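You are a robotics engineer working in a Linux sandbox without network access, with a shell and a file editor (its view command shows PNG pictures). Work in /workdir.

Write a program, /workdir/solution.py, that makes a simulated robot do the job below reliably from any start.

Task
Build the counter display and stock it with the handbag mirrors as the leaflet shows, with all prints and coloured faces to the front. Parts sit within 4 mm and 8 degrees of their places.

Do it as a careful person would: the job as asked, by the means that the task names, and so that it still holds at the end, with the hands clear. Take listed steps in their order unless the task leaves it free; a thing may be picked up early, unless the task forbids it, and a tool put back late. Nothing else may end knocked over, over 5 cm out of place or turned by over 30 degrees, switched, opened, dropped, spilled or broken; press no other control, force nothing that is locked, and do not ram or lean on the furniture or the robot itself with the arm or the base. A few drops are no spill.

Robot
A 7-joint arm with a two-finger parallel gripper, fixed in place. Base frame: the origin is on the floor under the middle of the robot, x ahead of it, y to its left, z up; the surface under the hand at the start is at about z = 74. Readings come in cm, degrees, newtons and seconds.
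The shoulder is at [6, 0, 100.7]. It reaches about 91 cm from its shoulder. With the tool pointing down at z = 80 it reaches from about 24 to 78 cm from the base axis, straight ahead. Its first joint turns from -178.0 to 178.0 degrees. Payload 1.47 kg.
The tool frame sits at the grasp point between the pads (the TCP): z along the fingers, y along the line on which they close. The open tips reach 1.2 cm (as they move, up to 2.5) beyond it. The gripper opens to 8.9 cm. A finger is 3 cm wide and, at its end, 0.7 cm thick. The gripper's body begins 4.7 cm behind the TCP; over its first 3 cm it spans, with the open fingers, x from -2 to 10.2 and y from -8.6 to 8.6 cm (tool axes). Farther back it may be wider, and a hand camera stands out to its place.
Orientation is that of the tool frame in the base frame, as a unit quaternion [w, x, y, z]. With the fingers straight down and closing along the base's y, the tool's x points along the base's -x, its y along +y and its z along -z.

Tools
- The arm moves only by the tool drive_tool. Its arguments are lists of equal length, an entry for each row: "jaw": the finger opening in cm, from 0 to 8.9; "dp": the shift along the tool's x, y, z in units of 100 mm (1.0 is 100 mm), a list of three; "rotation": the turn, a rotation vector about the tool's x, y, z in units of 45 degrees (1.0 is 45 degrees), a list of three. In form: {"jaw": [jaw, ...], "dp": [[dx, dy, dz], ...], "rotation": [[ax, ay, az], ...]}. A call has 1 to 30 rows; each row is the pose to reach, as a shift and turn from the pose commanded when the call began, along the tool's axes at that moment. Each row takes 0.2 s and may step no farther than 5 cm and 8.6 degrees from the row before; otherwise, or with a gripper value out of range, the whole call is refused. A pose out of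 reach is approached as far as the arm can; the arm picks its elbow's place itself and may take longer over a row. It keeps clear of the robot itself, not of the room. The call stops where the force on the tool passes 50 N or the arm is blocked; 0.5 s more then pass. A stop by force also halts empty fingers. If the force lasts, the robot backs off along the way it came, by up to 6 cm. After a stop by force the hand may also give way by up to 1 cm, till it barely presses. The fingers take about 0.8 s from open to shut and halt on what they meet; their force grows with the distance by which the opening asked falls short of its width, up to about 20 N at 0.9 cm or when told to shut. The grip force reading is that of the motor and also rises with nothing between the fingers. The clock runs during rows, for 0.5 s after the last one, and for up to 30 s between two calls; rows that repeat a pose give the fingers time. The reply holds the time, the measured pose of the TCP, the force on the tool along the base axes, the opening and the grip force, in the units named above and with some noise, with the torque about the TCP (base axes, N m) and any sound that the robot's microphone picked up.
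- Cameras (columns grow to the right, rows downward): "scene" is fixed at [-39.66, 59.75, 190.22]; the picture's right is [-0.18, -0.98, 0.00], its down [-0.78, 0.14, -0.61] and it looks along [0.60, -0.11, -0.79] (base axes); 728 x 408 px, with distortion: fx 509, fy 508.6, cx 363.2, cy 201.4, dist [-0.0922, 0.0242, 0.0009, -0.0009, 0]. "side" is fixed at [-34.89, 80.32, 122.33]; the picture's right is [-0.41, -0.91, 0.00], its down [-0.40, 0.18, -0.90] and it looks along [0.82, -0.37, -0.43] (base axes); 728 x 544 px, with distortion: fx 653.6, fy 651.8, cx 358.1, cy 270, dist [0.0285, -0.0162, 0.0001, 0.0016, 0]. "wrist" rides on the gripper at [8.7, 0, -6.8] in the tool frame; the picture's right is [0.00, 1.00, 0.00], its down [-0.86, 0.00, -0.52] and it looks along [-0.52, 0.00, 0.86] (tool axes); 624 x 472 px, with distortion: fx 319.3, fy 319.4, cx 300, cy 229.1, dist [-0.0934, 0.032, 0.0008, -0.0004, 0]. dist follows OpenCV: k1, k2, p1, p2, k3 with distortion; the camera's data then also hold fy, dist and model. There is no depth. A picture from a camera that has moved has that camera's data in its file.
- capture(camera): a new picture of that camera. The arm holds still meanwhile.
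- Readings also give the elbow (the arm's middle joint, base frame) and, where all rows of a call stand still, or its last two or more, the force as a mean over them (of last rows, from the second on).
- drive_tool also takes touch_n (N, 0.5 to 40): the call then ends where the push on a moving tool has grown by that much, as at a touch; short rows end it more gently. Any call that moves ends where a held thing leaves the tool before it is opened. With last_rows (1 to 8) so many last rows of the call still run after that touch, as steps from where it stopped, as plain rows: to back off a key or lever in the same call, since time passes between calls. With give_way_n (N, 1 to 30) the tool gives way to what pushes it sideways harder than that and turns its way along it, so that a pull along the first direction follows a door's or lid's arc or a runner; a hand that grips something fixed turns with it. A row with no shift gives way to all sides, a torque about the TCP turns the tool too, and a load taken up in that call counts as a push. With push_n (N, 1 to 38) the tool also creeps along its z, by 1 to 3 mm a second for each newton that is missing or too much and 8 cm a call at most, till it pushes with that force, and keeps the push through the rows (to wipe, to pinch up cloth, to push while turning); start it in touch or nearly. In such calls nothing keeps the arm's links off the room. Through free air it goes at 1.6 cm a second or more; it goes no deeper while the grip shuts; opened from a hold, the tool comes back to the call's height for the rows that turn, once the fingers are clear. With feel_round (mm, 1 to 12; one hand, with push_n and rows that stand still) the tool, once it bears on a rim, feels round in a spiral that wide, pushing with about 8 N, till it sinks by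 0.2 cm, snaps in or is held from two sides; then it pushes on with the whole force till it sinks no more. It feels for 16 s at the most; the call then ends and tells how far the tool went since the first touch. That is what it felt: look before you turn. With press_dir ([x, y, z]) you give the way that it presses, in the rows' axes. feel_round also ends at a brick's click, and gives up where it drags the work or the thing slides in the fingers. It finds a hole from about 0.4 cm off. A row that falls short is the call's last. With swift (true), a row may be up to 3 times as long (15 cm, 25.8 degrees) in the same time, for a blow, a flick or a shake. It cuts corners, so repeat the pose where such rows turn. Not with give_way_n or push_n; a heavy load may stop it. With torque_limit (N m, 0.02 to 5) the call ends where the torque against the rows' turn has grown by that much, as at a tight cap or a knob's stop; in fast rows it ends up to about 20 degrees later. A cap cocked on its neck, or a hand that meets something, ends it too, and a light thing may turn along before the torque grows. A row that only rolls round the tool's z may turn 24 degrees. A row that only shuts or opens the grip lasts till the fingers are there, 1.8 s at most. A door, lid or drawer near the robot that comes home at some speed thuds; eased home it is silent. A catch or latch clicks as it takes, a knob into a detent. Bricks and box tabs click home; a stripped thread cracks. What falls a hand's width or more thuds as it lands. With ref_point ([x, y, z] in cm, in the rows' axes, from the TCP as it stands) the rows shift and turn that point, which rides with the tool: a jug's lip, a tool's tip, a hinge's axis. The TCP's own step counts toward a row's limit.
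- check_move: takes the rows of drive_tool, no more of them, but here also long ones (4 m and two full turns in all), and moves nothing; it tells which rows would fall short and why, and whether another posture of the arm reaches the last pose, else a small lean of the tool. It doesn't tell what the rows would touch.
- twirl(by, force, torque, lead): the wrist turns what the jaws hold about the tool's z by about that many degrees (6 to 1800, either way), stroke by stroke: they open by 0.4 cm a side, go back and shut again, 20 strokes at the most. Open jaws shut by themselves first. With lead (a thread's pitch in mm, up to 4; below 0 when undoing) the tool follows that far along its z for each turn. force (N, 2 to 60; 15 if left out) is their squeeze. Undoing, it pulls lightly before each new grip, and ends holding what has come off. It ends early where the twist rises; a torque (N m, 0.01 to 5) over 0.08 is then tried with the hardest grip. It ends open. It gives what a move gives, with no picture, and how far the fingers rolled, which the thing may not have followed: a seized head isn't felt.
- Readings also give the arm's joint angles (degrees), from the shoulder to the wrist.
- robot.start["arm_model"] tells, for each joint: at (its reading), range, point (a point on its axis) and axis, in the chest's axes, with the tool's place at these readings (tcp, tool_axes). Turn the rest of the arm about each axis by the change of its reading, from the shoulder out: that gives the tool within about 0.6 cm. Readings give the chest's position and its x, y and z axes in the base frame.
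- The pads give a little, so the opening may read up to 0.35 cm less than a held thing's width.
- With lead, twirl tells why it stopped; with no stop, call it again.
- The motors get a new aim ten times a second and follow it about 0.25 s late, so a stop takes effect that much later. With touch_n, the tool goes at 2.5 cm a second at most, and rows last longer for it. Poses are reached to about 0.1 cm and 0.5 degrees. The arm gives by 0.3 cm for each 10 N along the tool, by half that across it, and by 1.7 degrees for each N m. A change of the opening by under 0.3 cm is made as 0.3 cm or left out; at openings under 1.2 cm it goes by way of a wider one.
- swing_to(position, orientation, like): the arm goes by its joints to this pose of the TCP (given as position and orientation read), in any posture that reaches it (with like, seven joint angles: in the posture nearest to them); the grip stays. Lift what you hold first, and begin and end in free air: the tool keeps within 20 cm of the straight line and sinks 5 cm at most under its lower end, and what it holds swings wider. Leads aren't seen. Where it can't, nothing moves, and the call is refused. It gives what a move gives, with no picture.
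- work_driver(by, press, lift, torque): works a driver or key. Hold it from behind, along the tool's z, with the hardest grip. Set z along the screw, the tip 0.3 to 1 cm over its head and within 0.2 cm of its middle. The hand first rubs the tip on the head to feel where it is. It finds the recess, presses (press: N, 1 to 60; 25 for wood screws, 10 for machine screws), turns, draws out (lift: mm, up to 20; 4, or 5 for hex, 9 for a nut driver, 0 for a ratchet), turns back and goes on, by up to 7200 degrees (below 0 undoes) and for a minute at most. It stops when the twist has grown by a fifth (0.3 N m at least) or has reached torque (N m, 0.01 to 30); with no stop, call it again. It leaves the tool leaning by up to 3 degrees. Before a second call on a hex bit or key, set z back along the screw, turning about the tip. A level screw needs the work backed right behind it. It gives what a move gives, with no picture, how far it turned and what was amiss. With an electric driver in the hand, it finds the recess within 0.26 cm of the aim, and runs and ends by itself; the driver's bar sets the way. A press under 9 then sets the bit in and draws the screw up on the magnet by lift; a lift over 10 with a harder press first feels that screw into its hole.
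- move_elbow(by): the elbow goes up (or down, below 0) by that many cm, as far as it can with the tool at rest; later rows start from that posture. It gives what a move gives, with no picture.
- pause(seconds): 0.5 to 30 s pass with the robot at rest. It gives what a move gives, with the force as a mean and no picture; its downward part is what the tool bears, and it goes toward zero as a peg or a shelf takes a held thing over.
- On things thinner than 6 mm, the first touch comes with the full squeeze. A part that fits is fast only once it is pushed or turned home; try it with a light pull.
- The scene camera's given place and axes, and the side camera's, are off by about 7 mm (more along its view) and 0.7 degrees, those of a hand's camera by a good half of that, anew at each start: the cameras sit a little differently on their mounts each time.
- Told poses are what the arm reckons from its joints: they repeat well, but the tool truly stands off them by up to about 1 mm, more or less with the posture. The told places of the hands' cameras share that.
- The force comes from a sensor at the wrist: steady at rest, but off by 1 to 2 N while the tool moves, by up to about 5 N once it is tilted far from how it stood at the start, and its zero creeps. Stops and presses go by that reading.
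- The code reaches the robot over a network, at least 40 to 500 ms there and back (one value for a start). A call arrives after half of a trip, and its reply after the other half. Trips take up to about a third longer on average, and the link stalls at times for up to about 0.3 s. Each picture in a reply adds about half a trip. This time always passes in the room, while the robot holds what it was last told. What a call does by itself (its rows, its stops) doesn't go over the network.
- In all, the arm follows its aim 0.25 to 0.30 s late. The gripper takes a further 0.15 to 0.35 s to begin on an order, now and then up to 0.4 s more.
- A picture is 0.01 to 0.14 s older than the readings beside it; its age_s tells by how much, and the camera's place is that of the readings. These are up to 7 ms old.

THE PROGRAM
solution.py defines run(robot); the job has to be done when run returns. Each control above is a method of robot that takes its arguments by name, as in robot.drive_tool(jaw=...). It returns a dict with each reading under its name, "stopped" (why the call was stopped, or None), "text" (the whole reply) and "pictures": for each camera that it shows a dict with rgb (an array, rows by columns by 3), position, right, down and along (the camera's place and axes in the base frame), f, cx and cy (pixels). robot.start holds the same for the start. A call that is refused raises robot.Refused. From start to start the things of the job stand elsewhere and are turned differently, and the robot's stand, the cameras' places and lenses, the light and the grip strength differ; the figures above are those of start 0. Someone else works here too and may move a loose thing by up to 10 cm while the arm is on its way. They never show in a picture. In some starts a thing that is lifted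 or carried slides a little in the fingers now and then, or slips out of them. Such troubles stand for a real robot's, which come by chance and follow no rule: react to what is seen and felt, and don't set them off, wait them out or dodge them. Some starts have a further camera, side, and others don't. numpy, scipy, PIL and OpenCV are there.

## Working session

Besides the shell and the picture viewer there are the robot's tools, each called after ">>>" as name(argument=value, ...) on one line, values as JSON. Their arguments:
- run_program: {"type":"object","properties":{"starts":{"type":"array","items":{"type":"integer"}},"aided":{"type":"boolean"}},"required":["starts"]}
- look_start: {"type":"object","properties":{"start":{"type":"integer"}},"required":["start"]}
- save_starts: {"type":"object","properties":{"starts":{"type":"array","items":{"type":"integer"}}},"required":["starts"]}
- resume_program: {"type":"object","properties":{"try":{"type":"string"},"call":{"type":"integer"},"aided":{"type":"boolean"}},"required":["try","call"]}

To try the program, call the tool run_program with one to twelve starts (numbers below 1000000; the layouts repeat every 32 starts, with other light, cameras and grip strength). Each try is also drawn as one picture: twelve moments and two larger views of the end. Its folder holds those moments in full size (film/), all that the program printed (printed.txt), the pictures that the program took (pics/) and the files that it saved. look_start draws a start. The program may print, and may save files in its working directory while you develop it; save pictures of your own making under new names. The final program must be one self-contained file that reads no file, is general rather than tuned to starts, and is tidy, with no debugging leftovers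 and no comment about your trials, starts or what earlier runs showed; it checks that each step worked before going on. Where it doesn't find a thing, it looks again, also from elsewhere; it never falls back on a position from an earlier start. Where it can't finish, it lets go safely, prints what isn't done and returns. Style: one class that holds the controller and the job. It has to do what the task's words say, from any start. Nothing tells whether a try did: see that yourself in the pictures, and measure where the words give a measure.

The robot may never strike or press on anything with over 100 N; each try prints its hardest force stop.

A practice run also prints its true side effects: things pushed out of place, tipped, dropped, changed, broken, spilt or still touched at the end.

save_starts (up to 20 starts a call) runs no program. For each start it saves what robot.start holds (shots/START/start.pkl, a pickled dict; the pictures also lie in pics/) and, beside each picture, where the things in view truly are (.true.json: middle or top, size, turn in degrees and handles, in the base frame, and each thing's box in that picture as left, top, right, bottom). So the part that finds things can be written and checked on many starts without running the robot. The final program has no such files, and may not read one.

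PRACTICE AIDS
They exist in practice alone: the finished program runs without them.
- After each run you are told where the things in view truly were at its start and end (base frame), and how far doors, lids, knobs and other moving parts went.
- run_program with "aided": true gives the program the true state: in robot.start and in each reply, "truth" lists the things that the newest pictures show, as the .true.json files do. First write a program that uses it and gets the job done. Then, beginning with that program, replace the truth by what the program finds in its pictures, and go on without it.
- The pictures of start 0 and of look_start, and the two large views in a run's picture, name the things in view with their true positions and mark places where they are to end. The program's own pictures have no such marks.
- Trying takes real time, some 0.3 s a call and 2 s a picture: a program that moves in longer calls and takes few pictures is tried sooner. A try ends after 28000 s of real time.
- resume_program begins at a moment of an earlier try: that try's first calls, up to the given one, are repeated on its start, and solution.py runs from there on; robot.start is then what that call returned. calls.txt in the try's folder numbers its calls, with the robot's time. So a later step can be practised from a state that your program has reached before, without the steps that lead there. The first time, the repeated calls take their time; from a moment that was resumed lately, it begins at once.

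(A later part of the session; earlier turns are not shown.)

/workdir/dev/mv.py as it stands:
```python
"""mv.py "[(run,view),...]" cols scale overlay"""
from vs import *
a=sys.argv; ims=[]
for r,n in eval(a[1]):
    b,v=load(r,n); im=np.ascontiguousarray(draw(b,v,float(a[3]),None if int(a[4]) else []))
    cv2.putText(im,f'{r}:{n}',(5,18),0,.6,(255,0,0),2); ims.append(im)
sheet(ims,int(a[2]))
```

View /workdir/tmp/a.png

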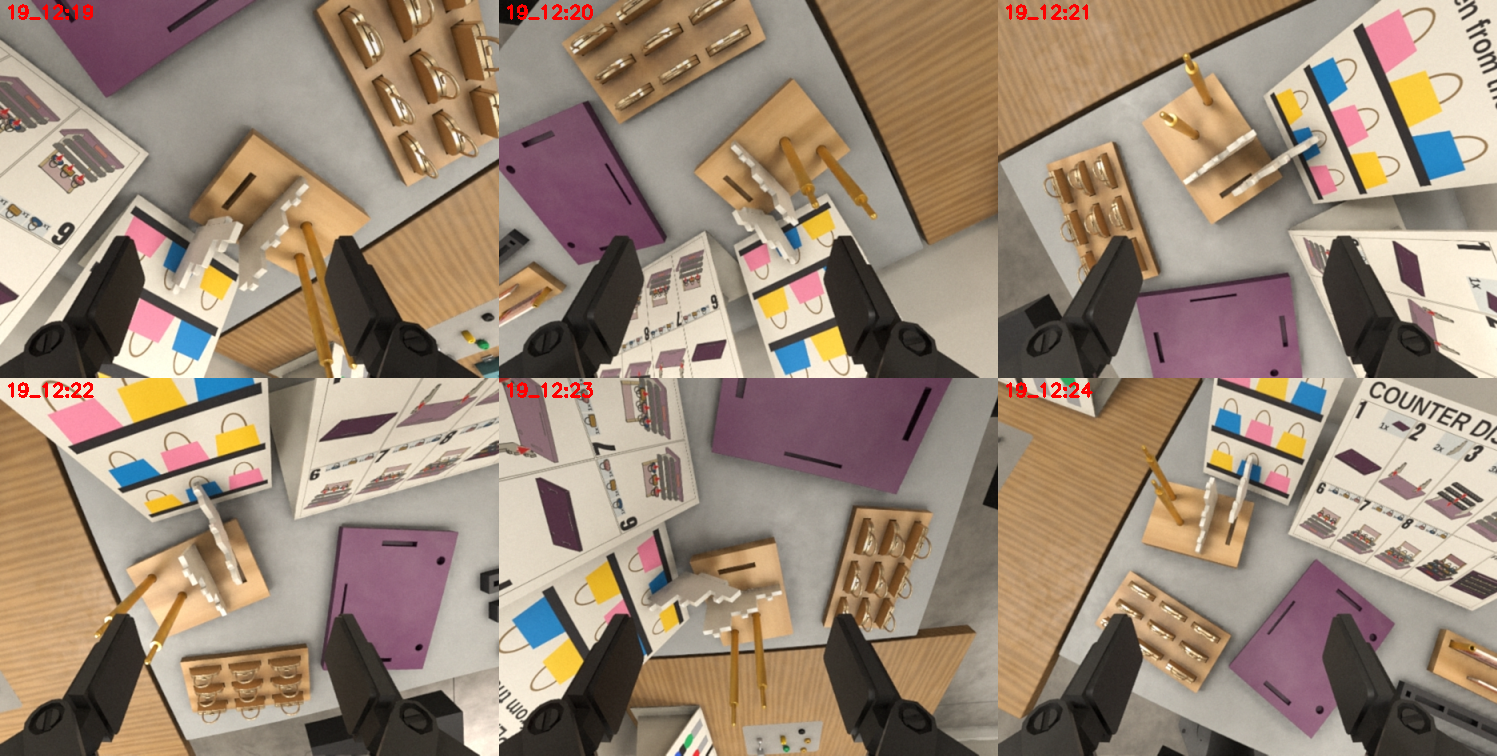

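```bash
cd /workdir/dev && python3 mv.py "[('19_12',n) for n in (34,35,44,45,59,61)]" 3 0.8 0; cp ../tmp/a.png ../tmp/b.png; python3 mv.py "[('19_36',n) for n in (109,110,111,112,125,135)]" 3 0.8 1; cd ..;  grep -n -v "^     glide\|^   reply t [0-9.]*  \[\]" runs/019_start36/log.txt | sed -n '/== top step/,/== left post/p' | cut -c1-230 | head -60
```

```text
152:== top step t 219.1
153: plan step -> top step cost 1.02 pinch [0.0, 0.0, 1.0] w 3.6 gcost 0.0 look [-1.  0. -0.] z [ 0.  0. -1.] worldz [-0. -0. -1.] -> [ 0. -0. -1.] open 5.2 0.0s
154:   fit step+0 v[38] share 0.81 n 199 d [-0.04, -0.01, -0.03, -0.06, -0.04, -0.11] sd [0.01, 0.01, 0.02, 0.13, 0.13, 0.03] 0.2s
156:   fit step+0 v[39] share 0.78 n 178 d [-0.04, 0.01, 0.0, -0.03, 0.02, 0.05] sd [0.01, 0.01, 0.01, 0.11, 0.11, 0.02] 0.4s
157:     shut 3.6 28.6 [-0.38 -0.03 -0.04]
158:     TRUTH v40 slotted step off(tool axes) [-0.13 -0.05 -0.04] dz 0.04 tilt 0 vs 0 yaw -0 gap 3.6
159:   fit step*+0 v[40] share 0.79 n 164 d [-0.02, 0.02, -0.02, -0.23, -0.2, -0.03] sd [0.01, 0.0, 0.01, 0.35, 0.06, 0.02] 0.3s
160:   fit step*+0 v[40] share 0.79 n 164 d [-0.02, 0.02, -0.62, -0.28, -0.19, -0.03] sd [0.01, 0.0, 0.01, 0.37, 0.07, 0.02] 0.0s
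161:   reply t 239.3 the held thing left the tool; the commanded pose is now the measured o ['heard: thud']
162:Top step: the step slipped out of the fingers.
163:  search step r 12 v[41, 42, 43, 44] share 0.89 n 982 [65.84, 10.8, 74.04, -0.06, -0.11, -44.09] 13.2s TRUE slotted step off [-0.04  0.09 -0.04] tilt 0 vs 0
164:  search step r 2 v[45, 46, 47, 48] share 0.88 n 963 [65.84, 10.82, 74.03, -0.1, 0.07, 135.92] 11.1s TRUE slotted step off [-0.04  0.08 -0.03] tilt 0 vs 0
165:   fit step+0 v[45, 46, 47, 48] share 0.87 n 963 d [-0.0, -0.0, 0.0, -0.09, 0.06, -0.0] sd [0.01, 0.01, 0.02, 0.45, 0.44, 0.06] 0.2s
166:   fit step+0 v[45, 46, 47, 48] share 0.87 n 963 d [-0.0, -0.0, 0.0, -0.09, 0.06, -0.0] sd [0.01, 0.01, 0.02, 0.45, 0.44, 0.06] 0.2s
167:   fit step+0 v[45, 46, 47, 48] share 0.80 n 308 d [-0.0, 0.0, -0.02, 0.08, -0.1, -0.0] sd [0.02, 0.02, 0.02, 0.35, 0.35, 0.06] 0.1s
168:   fit step+0 v[45, 46, 47, 48] share 0.80 n 308 d [-0.0, 0.0, -0.02, 0.07, -0.1, -0.0] sd [0.02, 0.02, 0.02, 0.35, 0.35, 0.06] 0.1s
169:!  found? step v[45, 46, 47, 48] share 0.87 n 963 [65.84, 10.82, 74.04, -0.07, 0.21, 135.92] TRUE slotted step off [-0.04  0.08 -0.04] tilt 0 vs 0
170: plan step -> top step cost 1.20 pinch [0.0, 0.0, 1.0] w 3.6 gcost 0.0 look [ 1. -0. -0.] z [-0.  0. -1.] worldz [-0. -0. -1.] -> [ 0. -0. -1.] open 5.2 0.1s
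171:   fit step+0 v[49] share 0.84 n 196 d [-0.0, 0.09, 0.02, -0.03, -0.03, -0.06] sd [0.02, 0.01, 0.03, 0.13, 0.13, 0.03] 0.3s
172:   reply t 309.6 stopped in row 12: the force on the tool changed by as much as was ask []
174:   fit step+0 v[50] share 0.84 n 196 d [-0.01, -0.01, -0.01, -0.0, 0.01, 0.02] sd [0.02, 0.02, 0.03, 0.13, 0.13, 0.03] 0.1s
175:Top step: the fingers met something beside the step.
176: plan step -> top step cost 1.42 pinch [-2.5, 0.0, 1.0] w 3.6 gcost 0.25 look [ 1. -0. -0.] z [-0.  0. -1.] worldz [ 0. -0. -1.] -> [-0.  0. -1.] open 5.2 0.1s
177:   fit step+0 v[51] share 0.81 n 176 d [0.01, -0.02, 0.01, -0.02, -0.0, 0.01] sd [0.01, 0.01, 0.03, 0.13, 0.13, 0.04] 0.2s
178:   reply t 320.7 stopped in row 12: the force on the tool changed by as much as was ask []
180:   fit step+0 v[52] share 0.81 n 176 d [-0.01, 0.01, -0.01, 0.0, 0.02, 0.0] sd [0.01, 0.01, 0.03, 0.13, 0.13, 0.04] 0.1s
181:Top step: the fingers met something beside the step.
182: plan step -> top step cost 1.42 pinch [-2.5, 0.0, 1.0] w 3.6 gcost 0.25 look [-1.  0. -0.] z [ 0.  0. -1.] worldz [-0. -0. -1.] -> [ 0. -0. -1.] open 5.2 0.3s
183:   fit step+0 v[53] share 0.82 n 219 d [0.03, -0.06, -0.0, 0.0, 0.01, -0.03] sd [0.01, 0.01, 0.02, 0.13, 0.13, 0.03] 0.2s
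184:   reply t 335.8 stopped in row 12: the force on the tool changed by as much as was ask []
186:   fit step+0 v[54] share 0.82 n 219 d [-0.01, 0.02, -0.02, 0.01, 0.02, -0.0] sd [0.01, 0.01, 0.02, 0.13, 0.13, 0.03] 0.2s
187:Top step: the fingers met something beside the step.
188: plan step -> top step cost 1.46 pinch [2.5, 0.0, 1.0] w 3.6 gcost 0.25 look [ 1. -0. -0.] z [-0.  0. -1.] worldz [-0. -0. -1.] -> [ 0. -0. -1.] open 5.2 0.2s
189:   fit step+0 v[55] share 0.84 n 219 d [0.02, 0.04, 0.03, -0.03, -0.02, 0.02] sd [0.01, 0.01, 0.02, 0.13, 0.12, 0.03] 0.2s
190:   reply t 350.7 stopped in row 12: the force on the tool changed by as much as was ask []
192:   fit step+0 v[56] share 0.84 n 219 d [-0.0, -0.02, -0.01, -0.01, 0.0, 0.03] sd [0.01, 0.01, 0.02, 0.12, 0.12, 0.03] 0.1s
193:Top step: the fingers met something beside the step.
194: plan step -> top step cost 1.43 pinch [2.5, 0.0, 1.0] w 3.6 gcost 0.25 look [-1.  0. -0.] z [ 0.  0. -1.] worldz [-0. -0. -1.] -> [-0.  0. -1.] open 5.2 0.1s
195:   fit step+0 v[57] share 0.83 n 176 d [-0.02, -0.03, -0.01, 0.04, 0.05, -0.04] sd [0.01, 0.01, 0.03, 0.13, 0.13, 0.04] 0.1s
196:   reply t 365.0 stopped in row 12: the force on the tool changed by as much as was ask []
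198:   fit step+0 v[58] share 0.81 n 176 d [-0.03, -0.01, -0.02, 0.03, 0.04, 0.04] sd [0.01, 0.01, 0.03, 0.13, 0.13, 0.04] 0.2s
199:Top step: the fingers met something beside the step.
200: plan step -> top step cost 1.52 pinch [0.0, 0.0, 1.0] w 3.6 gcost 0.4500000000000002 look [ 1. -0. -0.] z [-0.  0. -1.] worldz [-0. -0. -1.] -> [ 0. -0. -1.] open 4.3 0.1s
201:   fit step+0 v[59] share 0.84 n 196 d [0.01, 0.05, 0.05, -0.09, -0.08, -0.04] sd [0.02, 0.02, 0.03, 0.13, 0.13, 0.03] 0.2s
203:   fit step+0 v[60] share 0.68 n 178 d [0.01, 0.01, 0.0, 0.01, -0.04, 0.04] sd [0.01, 0.01, 0.01, 0.12, 0.11, 0.03] 0.1s
204:     shut 3.6 27.7 [-0.72 -0.31 -0.13]
205:     TRUTH v61 slotted step off(tool axes) [ 0.13 -0.    0.04] dz -0.04 tilt 0 vs 0 yaw 0 gap 3.6
206:   fit step*+0 v[61] share 0.70 n 166 d [0.02, 0.02, 0.02, -0.22, 0.01, 0.02] sd [0.02, 0.01, 0.01, 0.43, 0.07, 0.02] 0.1s
207:   fit step*+0 v[61] share 0.70 n 166 d [-0.0, 0.0, -0.0, -0.12, 0.01, 0.0] sd [0.01, 0.0, 0.01, 0.36, 0.07, 0.02] 0.0s
208:   fit step*+0 v[61] share 0.70 n 166 d [0.0, -0.0, -0.6, -0.16, 0.01, 0.0] sd [0.02, 0.0, 0.01, 0.39, 0.07, 0.02] 0.0s
209:     TRUTH v62 slotted step off(tool axes) [ 0.09 -0.11  0.05] dz -0.05 tilt 0 vs 0 yaw -0 gap 3.6
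210:   fit base+4 v[62] share 0.88 n 309 d [0.04, -0.02, -0.02, 0.04, -0.04, 0.08] sd [0.01, 0.02, 0.03, 0.1, 0.08, 0.06] 0.1s
211:   fit side+0 v[62] share 0.00 n 0 d [0.0, -0.0, 0.0, -0.0, 0.0, -0.0] sd [0.08, 0.08, 0.03, 0.4, 0.4, 0.6] 0.0s
212:   fit side+0 v[62] share 0.00 n 0 d [0.0, 0.0, 0.0, -0.0, 0.0, -0.0] sd [0.08, 0.08, 0.03, 0.4, 0.4, 0.6] 0.0s
213:   fit step*+0 v[62] share 0.73 n 166 d [0.0, 0.0, 0.0, -0.19, -0.01, 0.02] sd [0.01, 0.0, 0.01, 0.36, 0.07, 0.02] 0.0s
214:   fit step*+0 v[62] share 0.74 n 166 d [0.0, -0.0, -0.6, -0.24, -0.03, 0.02] sd [0.02, 0.0, 0.01, 0.39, 0.08, 0.02] 0.0s
216:     TRUTH v63 slotted step off(tool axes) [ 0.1  -0.05  0.03] dz -0.03 tilt 0 vs 0 yaw -0 gap 3.6
217:   fit base+4 v[63] share 0.84 n 317 d [-0.0, 0.03, 0.0, 0.07, -0.05, -0.03] sd [0.01, 0.01, 0.01, 0.07, 0.07, 0.05] 0.1s
218:   fit side+0 v[63] share 0.00 n 0 d [0.0, 0.0, 0.0, 0.0, 0.0, -0.0] sd [0.08, 0.08, 0.03, 0.4, 0.4, 0.6] 0.0s
219:   fit side+0 v[63] share 0.00 n 0 d [0.0, 0.0, 0.0, -0.0, 0.0, -0.0] sd [0.08, 0.08, 0.03, 0.4, 0.4, 0.6] 0.0s
```

View /workdir/tmp/b.png

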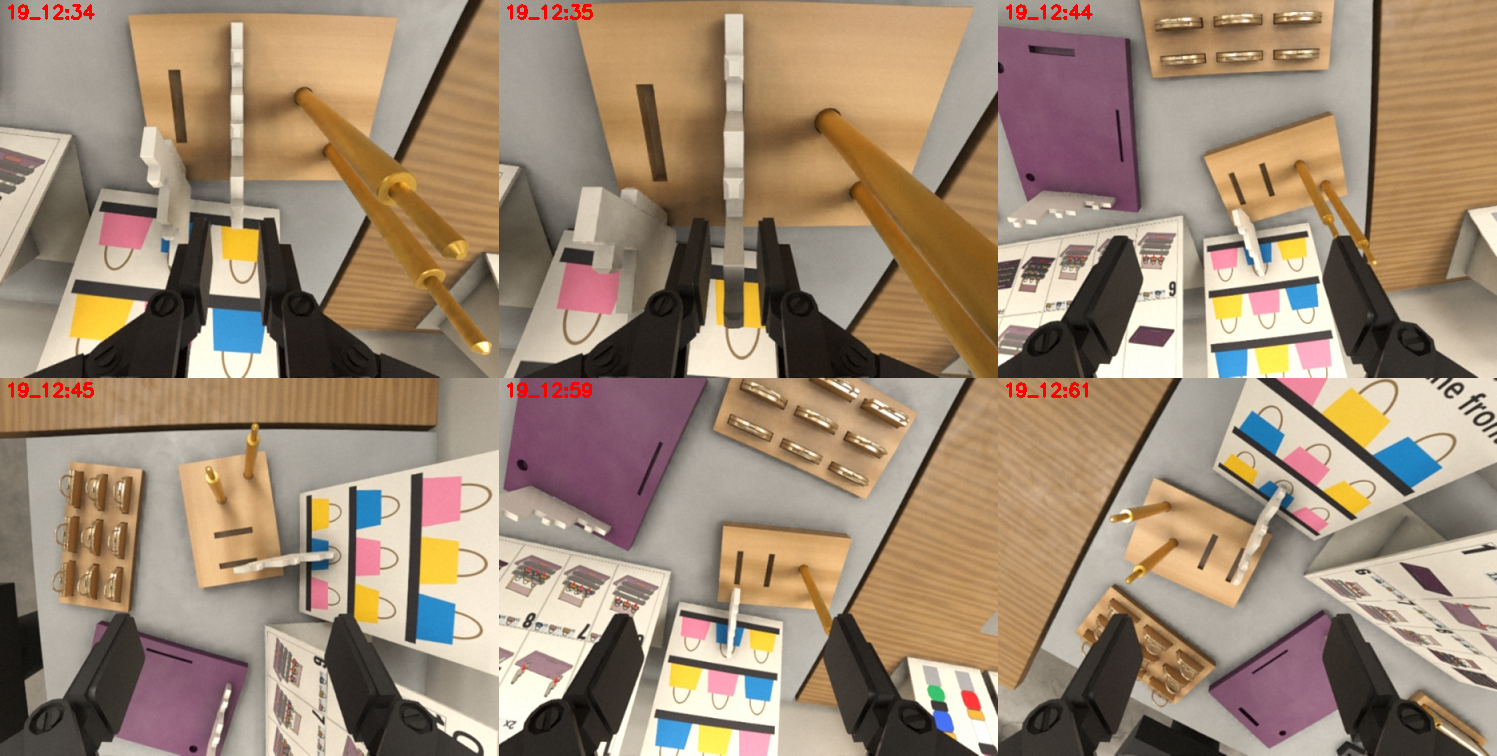

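View /workdir/tmp/a.png

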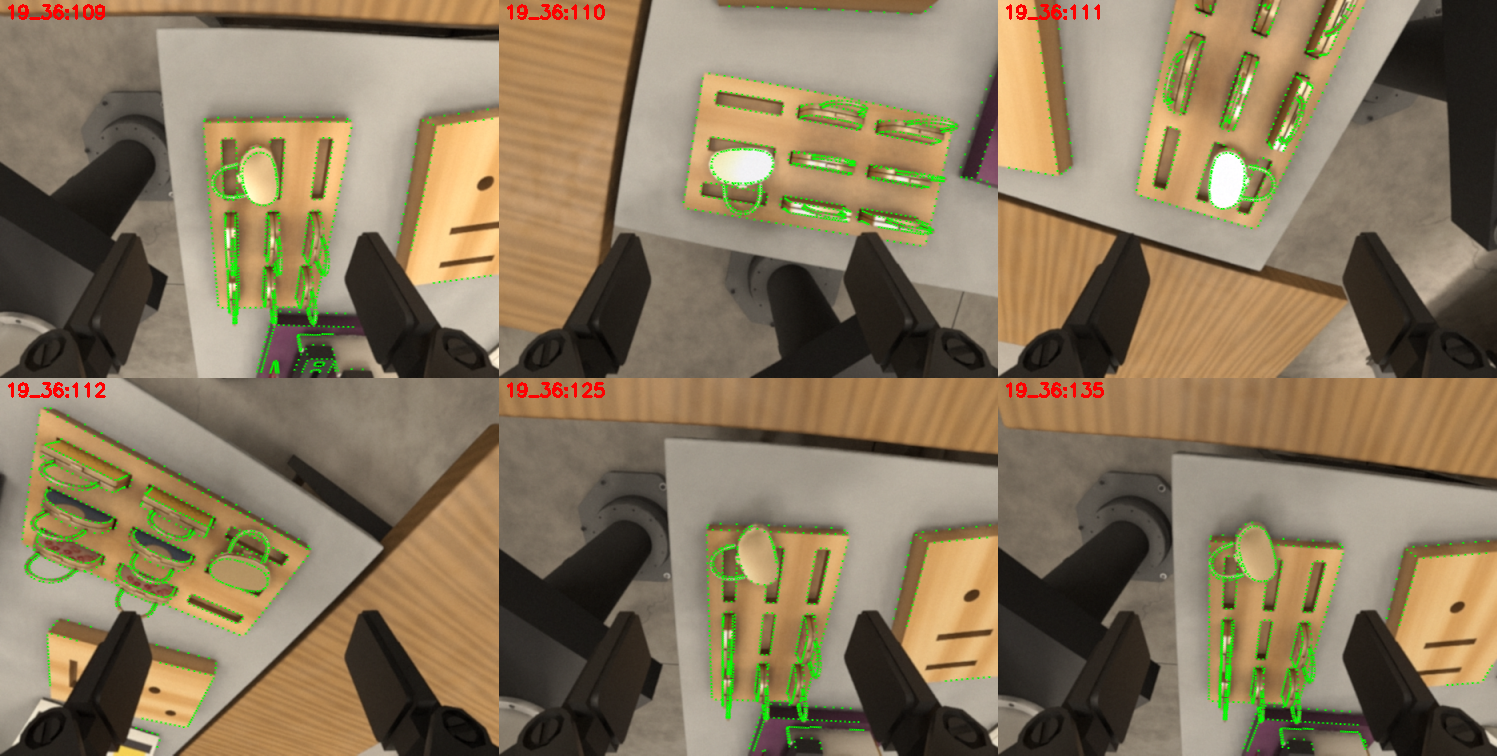

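```bash
cd /workdir; grep -v "^     glide\|^   reply t [0-9.]*  \[\]" runs/019_start36/log.txt | sed -n '/== blue mirror of the middle/,/== pink mirror of the middle/p' | grep -v "fit step\|fit base\|fit mirror rack\|+0 v\[[0-9]*,"| cut -c1-210 | head -75
```

```text
== blue mirror of the middle row t 766.9
 plan blue -> spot 0 cost 27.81 pinch [0.0, 0.0, 1.6] w 5.7 gcost 4 look [ 0.   -0.34 -0.94] z [ 0.   -0.94  0.34] worldz [-0.21 -0.09 -0.97] -> [-0.34  0.   -0.94] open 7.0 2.4s
   fit blue+0 v[119] share 0.46 n 84 d [0.06, -0.14, 0.01, -0.01, 0.01, 0.43] sd [0.03, 0.03, 0.04, 0.15, 0.15, 0.5] 0.2s
   fit blue+0 v[120] share 0.37 n 86 d [-0.13, -0.21, 0.03, -0.02, 0.02, -0.58] sd [0.02, 0.03, 0.02, 0.14, 0.14, 0.54] 0.1s
     shut 0.0 12.6 [ 1.33 -2.8   8.78]
Blue mirror of the middle row: the blue was missed by the fingers.
  search blue r 12 v[121, 122, 123, 124] share 0.69 n 338 [8.19, 49.79, 76.3, 91.64, -20.96, -20.19] 11.4s TRUE handbag mirror off [-0.17 -0.1  -0.02] tilt 90 vs 93
  search blue r 2 v[125, 126, 127, 128] share 0.62 n 349 [8.21, 49.82, 76.76, 97.59, -16.23, -26.31] 7.1s TRUE handbag mirror off [-0.16 -0.18 -0.25] tilt 90 vs 98
!  found? blue v[125, 126, 127, 128] share 0.64 n 348 [8.25, 49.8, 76.7, 97.22, -17.84, -26.15] TRUE handbag mirror off [-0.15 -0.18 -0.2 ] tilt 90 vs 98
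 plan blue -> slot 0 cost 18.23 pinch [0.0, 0.25, 4.1] w 3.4 gcost 5 look [-0.    0.71 -0.71] z [ 0.   -0.71 -0.71] worldz [ 0.29  0.74 -0.6 ] -> [-0.48 -0.52 -0.71] open 4.6 1.3s
   fit blue+0 v[129] share 0.52 n 87 d [0.02, -0.03, -0.0, -0.01, -0.0, 0.42] sd [0.01, 0.02, 0.05, 0.15, 0.15, 0.44] 0.1s
   fit blue+0 v[130] share 0.51 n 82 d [-0.02, -0.18, 0.01, 0.01, -0.01, 0.85] sd [0.01, 0.01, 0.03, 0.15, 0.15, 0.37] 0.1s
     shut 0.36 24.9 [-1.67 -1.12 -0.55]
Blue mirror of the middle row: the blue was missed by the fingers.
  search blue r 12 v[131, 132, 133, 134] share 0.56 n 432 [6.78, 50.59, 75.97, -21.83, -99.22, 128.57] 8.9s TRUE handbag mirror off [-0.16 -0.21 -0.61] tilt 90 vs 76
  search blue r 2 v[135, 136, 137, 138] share 0.63 n 357 [6.84, 50.6, 76.51, 94.3, -21.52, -13.43] 6.7s TRUE handbag mirror off [-0.24 -0.13 -0.08] tilt 90 vs 96
!  found? blue v[135, 136, 137, 138] share 0.63 n 358 [6.85, 50.59, 76.52, 94.08, -21.94, -13.22] TRUE handbag mirror off [-0.23 -0.12 -0.09] tilt 90 vs 96
 plan blue -> slot 0 cost 17.60 pinch [0.0, 0.25, 4.6] w 3.4 gcost 5 look [-0.    0.71 -0.71] z [ 0.   -0.71 -0.71] worldz [ 0.34  0.7  -0.62] -> [-0.48 -0.52 -0.71] open 4.6 1.4s
   fit blue+0 v[139] share 0.59 n 91 d [-0.03, -0.06, 0.01, 0.0, 0.01, -0.43] sd [0.02, 0.02, 0.04, 0.15, 0.15, 0.41] 0.1s
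   fit blue+0 v[140] share 0.47 n 88 d [-0.06, 0.01, 0.01, -0.0, 0.0, -0.43] sd [0.01, 0.01, 0.03, 0.15, 0.15, 0.29] 0.1s
     shut 3.16 27.8 [-1.67 -1.39 -0.96]
     TRUTH v141 handbag mirror off(tool axes) [-0.23 -0.12 -0.05] dz -0.16 tilt 90 vs 96 yaw 1 gap 3.16
   fit blue*+0 v[141] share 0.52 n 62 d [-0.01, 0.1, -0.02, -0.01, -0.11, 0.04] sd [0.05, 0.01, 0.03, 0.45, 1.42, 0.55] 0.1s
   fit blue*+0 v[141] share 0.53 n 62 d [-0.0, 0.0, -0.0, 0.01, 0.0, 0.01] sd [0.01, 0.01, 0.01, 0.37, 0.2, 0.43] 0.0s
   fit blue*+0 v[141] share 0.48 n 63 d [-0.02, 0.02, -0.56, 0.42, -0.06, -2.66] sd [0.03, 0.01, 0.05, 1.4, 0.94, 0.73] 0.0s
   fit blue*+0 v[141] share 0.64 n 62 d [0.18, -0.0, -0.12, 0.3, -5.03, -0.31] sd [0.04, 0.01, 0.04, 0.56, 0.86, 0.63] 0.0s
     TRUTH v142 handbag mirror off(tool axes) [-0.07 -0.21 -0.  ] dz 0.05 tilt 6 vs 0 yaw -5 gap 3.16
   fit blue*+0 v[142] share 0.71 n 67 d [0.01, -0.08, 0.0, 0.04, -0.0, 0.09] sd [0.01, 0.01, 0.01, 0.38, 0.2, 0.44] 0.0s
   fit blue*+0 v[142] share 0.73 n 67 d [0.01, -0.08, -0.59, 0.24, 0.08, 2.19] sd [0.04, 0.01, 0.01, 0.78, 0.82, 1.38] 0.0s
     TRUTH v143 handbag mirror off(tool axes) [-0.09 -0.11  0.08] dz 0.01 tilt 6 vs 1 yaw -5 gap 3.16
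   fit blue*+0 v[143] share 0.64 n 67 d [-0.0, -0.08, 0.0, 0.02, -0.02, 0.08] sd [0.01, 0.01, 0.01, 0.37, 0.2, 0.44] 0.0s
   fit blue*+0 v[143] share 0.70 n 67 d [-0.09, -0.06, -0.58, 0.98, 0.02, -0.9] sd [0.05, 0.01, 0.01, 0.73, 0.9, 1.79] 0.0s
   reply t 967.1 stopped in row 8: the force on the tool changed by as much as was aske []
     TRUTH v144 handbag mirror off(tool axes) [-0.05 -0.09  0.11] dz -0.04 tilt 7 vs 0 yaw -5 gap 3.16
   fit blue*+0 v[144] share 0.68 n 67 d [-0.01, -0.08, 0.01, 0.02, -0.04, 0.09] sd [0.01, 0.01, 0.01, 0.37, 0.2, 0.44] 0.0s
   fit blue*+0 v[144] share 0.72 n 67 d [-0.06, -0.05, -0.58, 1.38, -0.18, 0.25] sd [0.05, 0.01, 0.01, 0.75, 0.9, 1.85] 0.0s
   reply t 971.8 stopped in row 8: the force on the tool changed by as much as was aske []
     TRUTH v145 handbag mirror off(tool axes) [-0.06 -0.09  0.12] dz -0.05 tilt 8 vs 0 yaw -5 gap 3.16
   fit blue*+0 v[145] share 0.62 n 67 d [0.0, -0.08, 0.01, 0.13, -0.01, -0.1] sd [0.01, 0.01, 0.01, 0.37, 0.2, 0.44] 0.0s
   fit blue*+0 v[145] share 0.75 n 67 d [-0.11, -0.05, -0.56, 1.11, -0.19, 0.7] sd [0.05, 0.01, 0.01, 0.71, 0.9, 1.75] 0.0s
   reply t 976.5 stopped in row 8: the force on the tool changed by as much as was aske []
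     TRUTH v146 handbag mirror off(tool axes) [-0.02 -0.1   0.1 ] dz -0.05 tilt 8 vs 0 yaw -5 gap 3.16
   fit blue*+0 v[146] share 0.61 n 67 d [0.0, -0.07, 0.01, 0.13, -0.01, -0.1] sd [0.01, 0.01, 0.01, 0.37, 0.2, 0.44] 0.0s
   fit blue*+0 v[146] share 0.74 n 67 d [-0.13, -0.06, -0.56, 1.03, -0.07, 0.61] sd [0.05, 0.01, 0.01, 0.73, 0.91, 1.79] 0.0s
   reply t 981.2 stopped in row 8: the force on the tool changed by as much as was aske []
     TRUTH v147 handbag mirror off(tool axes) [-0.13 -0.1   0.18] dz -0.03 tilt 8 vs 0 yaw -5 gap 3.16
   fit blue*+0 v[147] share 0.61 n 67 d [0.0, -0.08, 0.01, 0.11, -0.01, -0.08] sd [0.01, 0.01, 0.01, 0.36, 0.2, 0.42] 0.0s
   fit blue*+0 v[147] share 0.76 n 67 d [-0.13, -0.05, -0.55, 1.01, -0.21, 0.83] sd [0.05, 0.01, 0.01, 0.72, 0.89, 1.72] 0.0s
   reply t 986.0 stopped in row 8: the force on the tool changed by as much as was aske []
     TRUTH v148 handbag mirror off(tool axes) [-0.11 -0.14  0.14] dz -0.02 tilt 8 vs 0 yaw -5 gap 3.16
   fit blue*+0 v[148] share 0.59 n 67 d [0.0, -0.08, 0.01, 0.03, -0.01, 0.03] sd [0.01, 0.01, 0.01, 0.36, 0.2, 0.42] 0.0s
   fit blue*+0 v[148] share 0.77 n 68 d [-0.15, -0.06, -0.55, 0.86, -0.18, 1.61] sd [0.04, 0.01, 0.01, 0.74, 0.9, 1.64] 0.0s
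   reply t 991.8 stopped in row 8: the force on the tool changed by as much as was aske []
     TRUTH v149 handbag mirror off(tool axes) [-0.01 -0.1  -0.06] dz 0.05 tilt 8 vs 0 yaw -3 gap 3.16
   fit blue*+0 v[149] share 0.55 n 60 d [-0.0, 0.01, -0.0, -0.08, -0.0, 0.11] sd [0.01, 0.01, 0.01, 0.36, 0.2, 0.43] 0.0s
   fit blue*+0 v[149] share 0.73 n 67 d [-0.13, -0.06, -0.55, 0.88, -0.21, 1.73] sd [0.05, 0.01, 0.01, 0.72, 0.9, 1.53] 0.0s
   reply t 996.5 stopped in row 8: the force on the tool changed by as much as was aske []
     TRUTH v150 handbag mirror off(tool axes) [-0.06 -0.04  0.01] dz 0.03 tilt 8 vs 0 yaw -3 gap 3.16
   fit blue*+0 v[150] share 0.58 n 67 d [0.01, -0.08, 0.01, 0.03, 0.0, 0.05] sd [0.01, 0.01, 0.01, 0.36, 0.2, 0.42] 0.0s
   fit blue*+0 v[150] share 0.77 n 68 d [-0.16, -0.06, -0.54, 1.06, -0.24, 1.68] sd [0.05, 0.01, 0.01, 0.7, 0.9, 1.67] 0.0s
   reply t 1001.5 stopped in row 9: the force on the tool changed by as much as was aske []
     TRUTH v151 handbag mirror off(tool axes) [-0.   -0.13 -0.01] dz 0.01 tilt 10 vs 0 yaw -3 gap 3.16
   fit blue*+0 v[151] share 0.57 n 66 d [0.01, -0.06, 0.01, 0.06, -0.0, -0.07] sd [0.01, 0.01, 0.01, 0.36, 0.2, 0.42] 0.0s
   fit blue*+0 v[151] share 0.74 n 67 d [-0.2, -0.05, -0.53, 1.22, -0.36, 1.53] sd [0.05, 0.02, 0.01, 0.73, 0.91, 1.9] 0.0s
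   reply t 1007.3 stopped in row 9: the force on the tool changed by as much as was aske []
     TRUTH v152 handbag mirror off(tool axes) [-0.01 -0.07 -0.02] dz 0.02 tilt 9 vs 0 yaw -4 gap 3.13
   fit blue*+0 v[152] share 0.63 n 66 d [0.02, -0.06, 0.01, 0.05, 0.02, -0.07] sd [0.01, 0.01, 0.01, 0.36, 0.2, 0.41] 0.0s
   fit blue*+0 v[152] share 0.67 n 66 d [0.02, -0.05, -0.58, 1.41, 0.11, 3.51] sd [0.04, 0.01, 0.01, 0.82, 0.92, 1.75] 0.0s
   reply t 1013.2 stopped in row 9: the force on the tool changed by as much as was aske []
     TRUTH v153 handbag mirror off(tool axes) [-0.22 -0.15  0.18] dz 0.03 tilt 10 vs 0 yaw -5 gap 3.13
   fit blue*+0 v[153] share 0.53 n 64 d [0.01, -0.06, 0.01, 0.01, -0.01, -0.01] sd [0.01, 0.01, 0.01, 0.36, 0.2, 0.43] 0.0s
   fit blue*+0 v[153] share 0.72 n 68 d [-0.23, -0.06, -0.52, 1.03, -0.31, 2.82] sd [0.05, 0.02, 0.01, 0.71, 0.92, 1.51] 0.0s
   reply t 1019.0 stopped in row 8: the force on the tool changed by as much as was aske []
     TRUTH v154 handbag mirror off(tool axes) [-0.01 -0.06 -0.03] dz 0.03 tilt 10 vs 0 yaw -3 gap 3.13
   fit blue*+0 v[154] share 0.59 n 62 d [0.01, 0.0, 0.01, 0.1, 0.02, -0.19] sd [0.01, 0.01, 0.01, 0.36, 0.2, 0.42] 0.0s
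```

```bash
cd /workdir; grep -v "^     glide\|^   reply t [0-9.]*  \[\]" runs/019_start37/log.txt | sed -n '/== left post/,/== right post/p' | cut -c1-210 | head -50; cd dev;  python3 mv.py "[('19_36',n) for n in (49,50,120,130,140,141)]" 3 0.8 1
```

```text
== left post t 261.8
 plan post -> left post cost 0.28 pinch [0.0, 0.0, 14.4] w 1.4 gcost 0.0 look [-0. -1. -0.] z [ 0.  0. -1.] worldz [-0. -0. -1.] -> [-0. -0. -1.] open 3.2 0.2s
   fit parts rack+2 v[43] share 0.93 n 291 d [-0.03, -0.0, -0.02, -0.08, -0.04, -0.05] sd [0.01, 0.01, 0.02, 0.04, 0.06, 0.07] 0.1s
   fit post+0 v[43] share 0.90 n 138 d [0.01, 0.04, 0.0, 0.15, -0.03, 0.01] sd [0.01, 0.06, 0.03, 0.22, 0.05, 0.6] 0.0s
   fit parts rack+2 v[44] share 0.88 n 260 d [0.01, -0.01, 0.02, 0.03, 0.04, -0.02] sd [0.01, 0.01, 0.01, 0.03, 0.07, 0.06] 0.3s
   fit post+0 v[44] share 0.83 n 139 d [-0.0, 0.03, 0.0, 0.1, 0.0, 0.04] sd [0.01, 0.06, 0.02, 0.21, 0.04, 0.6] 0.1s
     shut 1.4 27.8 [ 0.13  0.14 -1.07]
     TRUTH v45 sign post off(tool axes) [-0.11 -0.01  0.05] dz -0.05 tilt 0 vs 0 yaw -0 gap 1.4
   fit post*+0 v[45] share 0.84 n 113 d [-0.04, 0.05, -0.03, 0.38, -0.05, 0.01] sd [0.01, 0.0, 0.01, 0.04, 0.08, 0.5] 0.2s
   fit post*+0 v[45] share 0.78 n 113 d [-0.01, 0.05, -0.73, 0.38, -0.02, -0.0] sd [0.03, 0.0, 0.03, 0.04, 0.11, 0.5] 0.1s
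   reply t 285.6 the held thing left the tool; the commanded pose is now the measured o ['heard: thud']
Left post: the post slipped out of the fingers.
  search post r 12 v[46, 47, 48, 49] share 0.66 n 507 [51.93, -1.5, 74.09, 87.46, -12.15, 10.04] 11.8s TRUE sign post off [-0.16  0.04  0.3 ] tilt 90 vs 88
  search post r 2 v[50, 51, 52, 53] share 0.65 n 451 [51.29, -17.81, 74.8, 1.07, 126.91, 126.68] 9.1s TRUE sign post off [ 0.05 -2.94 -0.08] tilt 90 vs 90
   fit post+0 v[50, 51, 52, 53] share 0.66 n 452 d [0.01, -0.0, -0.01, -0.29, 0.0, -0.13] sd [0.01, 0.02, 0.02, 0.25, 1.5, 0.11] 0.1s
   fit post+0 v[50, 51, 52, 53] share 0.65 n 452 d [0.01, -0.0, -0.01, -0.31, 0.01, -0.13] sd [0.01, 0.02, 0.02, 0.25, 1.5, 0.11] 0.1s
   fit post+0 v[50, 51, 52, 53] share 0.52 n 454 d [0.02, 0.13, -0.03, -0.33, 0.01, -0.13] sd [0.01, 0.02, 0.02, 0.28, 1.5, 0.13] 0.1s
   fit post+0 v[50, 51, 52, 53] share 0.41 n 466 d [0.1, 0.14, -0.2, -1.76, 0.03, -0.9] sd [0.01, 0.02, 0.03, 0.31, 1.5, 0.15] 0.1s
!  found? post v[50, 51, 52, 53] share 0.66 n 452 [51.27, -17.81, 74.84, 1.22, 127.16, 126.3] TRUE sign post off [ 0.04 -2.94 -0.07] tilt 90 vs 90
 plan post -> left post cost 0.19 pinch [0.0, 0.0, 14.4] w 1.4 gcost 0.0 look [-1.  0. -0.] z [ 0.  0. -1.] worldz [-0. -0. -1.] -> [-0. -0. -1.] open 3.2 0.2s
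   fit parts rack+1 v[54] share 0.89 n 241 d [-0.04, -0.02, 0.03, 0.08, 0.03, -0.07] sd [0.01, 0.02, 0.03, 0.06, 0.04, 0.09] 0.1s
   fit post+0 v[54] share 0.86 n 138 d [0.02, -0.0, 0.0, -0.02, -0.01, -0.04] sd [0.06, 0.02, 0.03, 0.06, 0.22, 0.6] 0.0s
   fit parts rack+1 v[55] share 0.90 n 225 d [0.05, 0.0, -0.0, -0.0, -0.07, 0.03] sd [0.01, 0.01, 0.02, 0.06, 0.03, 0.08] 0.1s
   fit post+0 v[55] share 0.87 n 138 d [0.04, 0.01, 0.02, 0.04, -0.27, 0.01] sd [0.06, 0.01, 0.02, 0.04, 0.21, 0.6] 0.0s
     shut 1.4 28.4 [ 0.21  0.15 -1.05]
     TRUTH v56 sign post off(tool axes) [-0.    0.06  0.11] dz -0.11 tilt 0 vs 0 yaw -0 gap 1.4
   fit post*+0 v[56] share 0.86 n 113 d [-0.0, 0.03, -0.01, 0.11, 0.23, 0.01] sd [0.01, 0.0, 0.01, 0.04, 0.09, 0.5] 0.1s
   fit post*+0 v[56] share 0.86 n 113 d [0.02, 0.03, -0.63, 0.11, 0.24, -0.0] sd [0.03, 0.0, 0.02, 0.04, 0.11, 0.5] 0.0s
   reply t 371.5 the held thing left the tool; the commanded pose is now the measured o ['heard: thud']
Left post: the post slipped out of the fingers.
  search post r 12 v[57, 58, 59, 60] share 0.00 n 0 [32.29, -18.99, 74.78, -0.03, 0.06, 58.63] 9.8s TRUE slotted step off [4.01 8.38 0.57] tilt 0 vs 0
  search post r 22 v[61, 62, 63, 64] share 0.65 n 579 [74.86, -15.7, 74.69, 7.48, -123.79, -123.62] 14.8s TRUE sign post off [ 0.4  -2.98  0.02] tilt 90 vs 90
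  search post r 2 v[65, 66, 67, 68] share 0.74 n 556 [72.81, 0.51, 74.8, 49.08, -100.33, 105.46] 9.0s TRUE sign post off [ 0.08 -0.04 -0.08] tilt 90 vs 90
   fit post+0 v[65, 66, 67, 68] share 0.73 n 556 d [-0.0, 0.0, -0.01, -0.14, -0.01, -0.02] sd [0.01, 0.02, 0.03, 0.37, 1.49, 0.11] 0.1s
   fit post+0 v[65, 66, 67, 68] share 0.73 n 556 d [0.0, -0.0, -0.01, -0.09, -0.0, -0.02] sd [0.01, 0.02, 0.03, 0.37, 1.49, 0.11] 0.2s
   fit post+0 v[65, 66, 67, 68] share 0.57 n 555 d [-0.0, -0.03, 0.04, -1.35, -0.16, -0.15] sd [0.01, 0.03, 0.04, 0.42, 1.49, 0.13] 0.2s
   fit post+0 v[65, 66, 67, 68] share 0.57 n 554 d [0.0, -0.02, 0.03, -0.44, -0.04, -0.29] sd [0.01, 0.03, 0.04, 0.47, 1.49, 0.13] 0.3s
!  found? post v[65, 66, 67, 68] share 0.73 n 556 [72.82, 0.52, 74.77, 49.0, -100.19, 105.55] TRUE sign post off [ 0.08 -0.04 -0.07] tilt 90 vs 90
Left post: there is no way to bring a post.
Left post: there is no way to bring a post.
Left post: there is no way to bring a post.
Left post: there is no way to bring a post.
Left post: there is no way to bring a post.
Left post: there is no way to bring a post.
Left post: there is no way to bring a post.
Left post: there is no way to bring a post.
Left post: there is no way to bring a post.
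Left post: there is no way to bring a post.
Left post: there is no way to bring a post.
```

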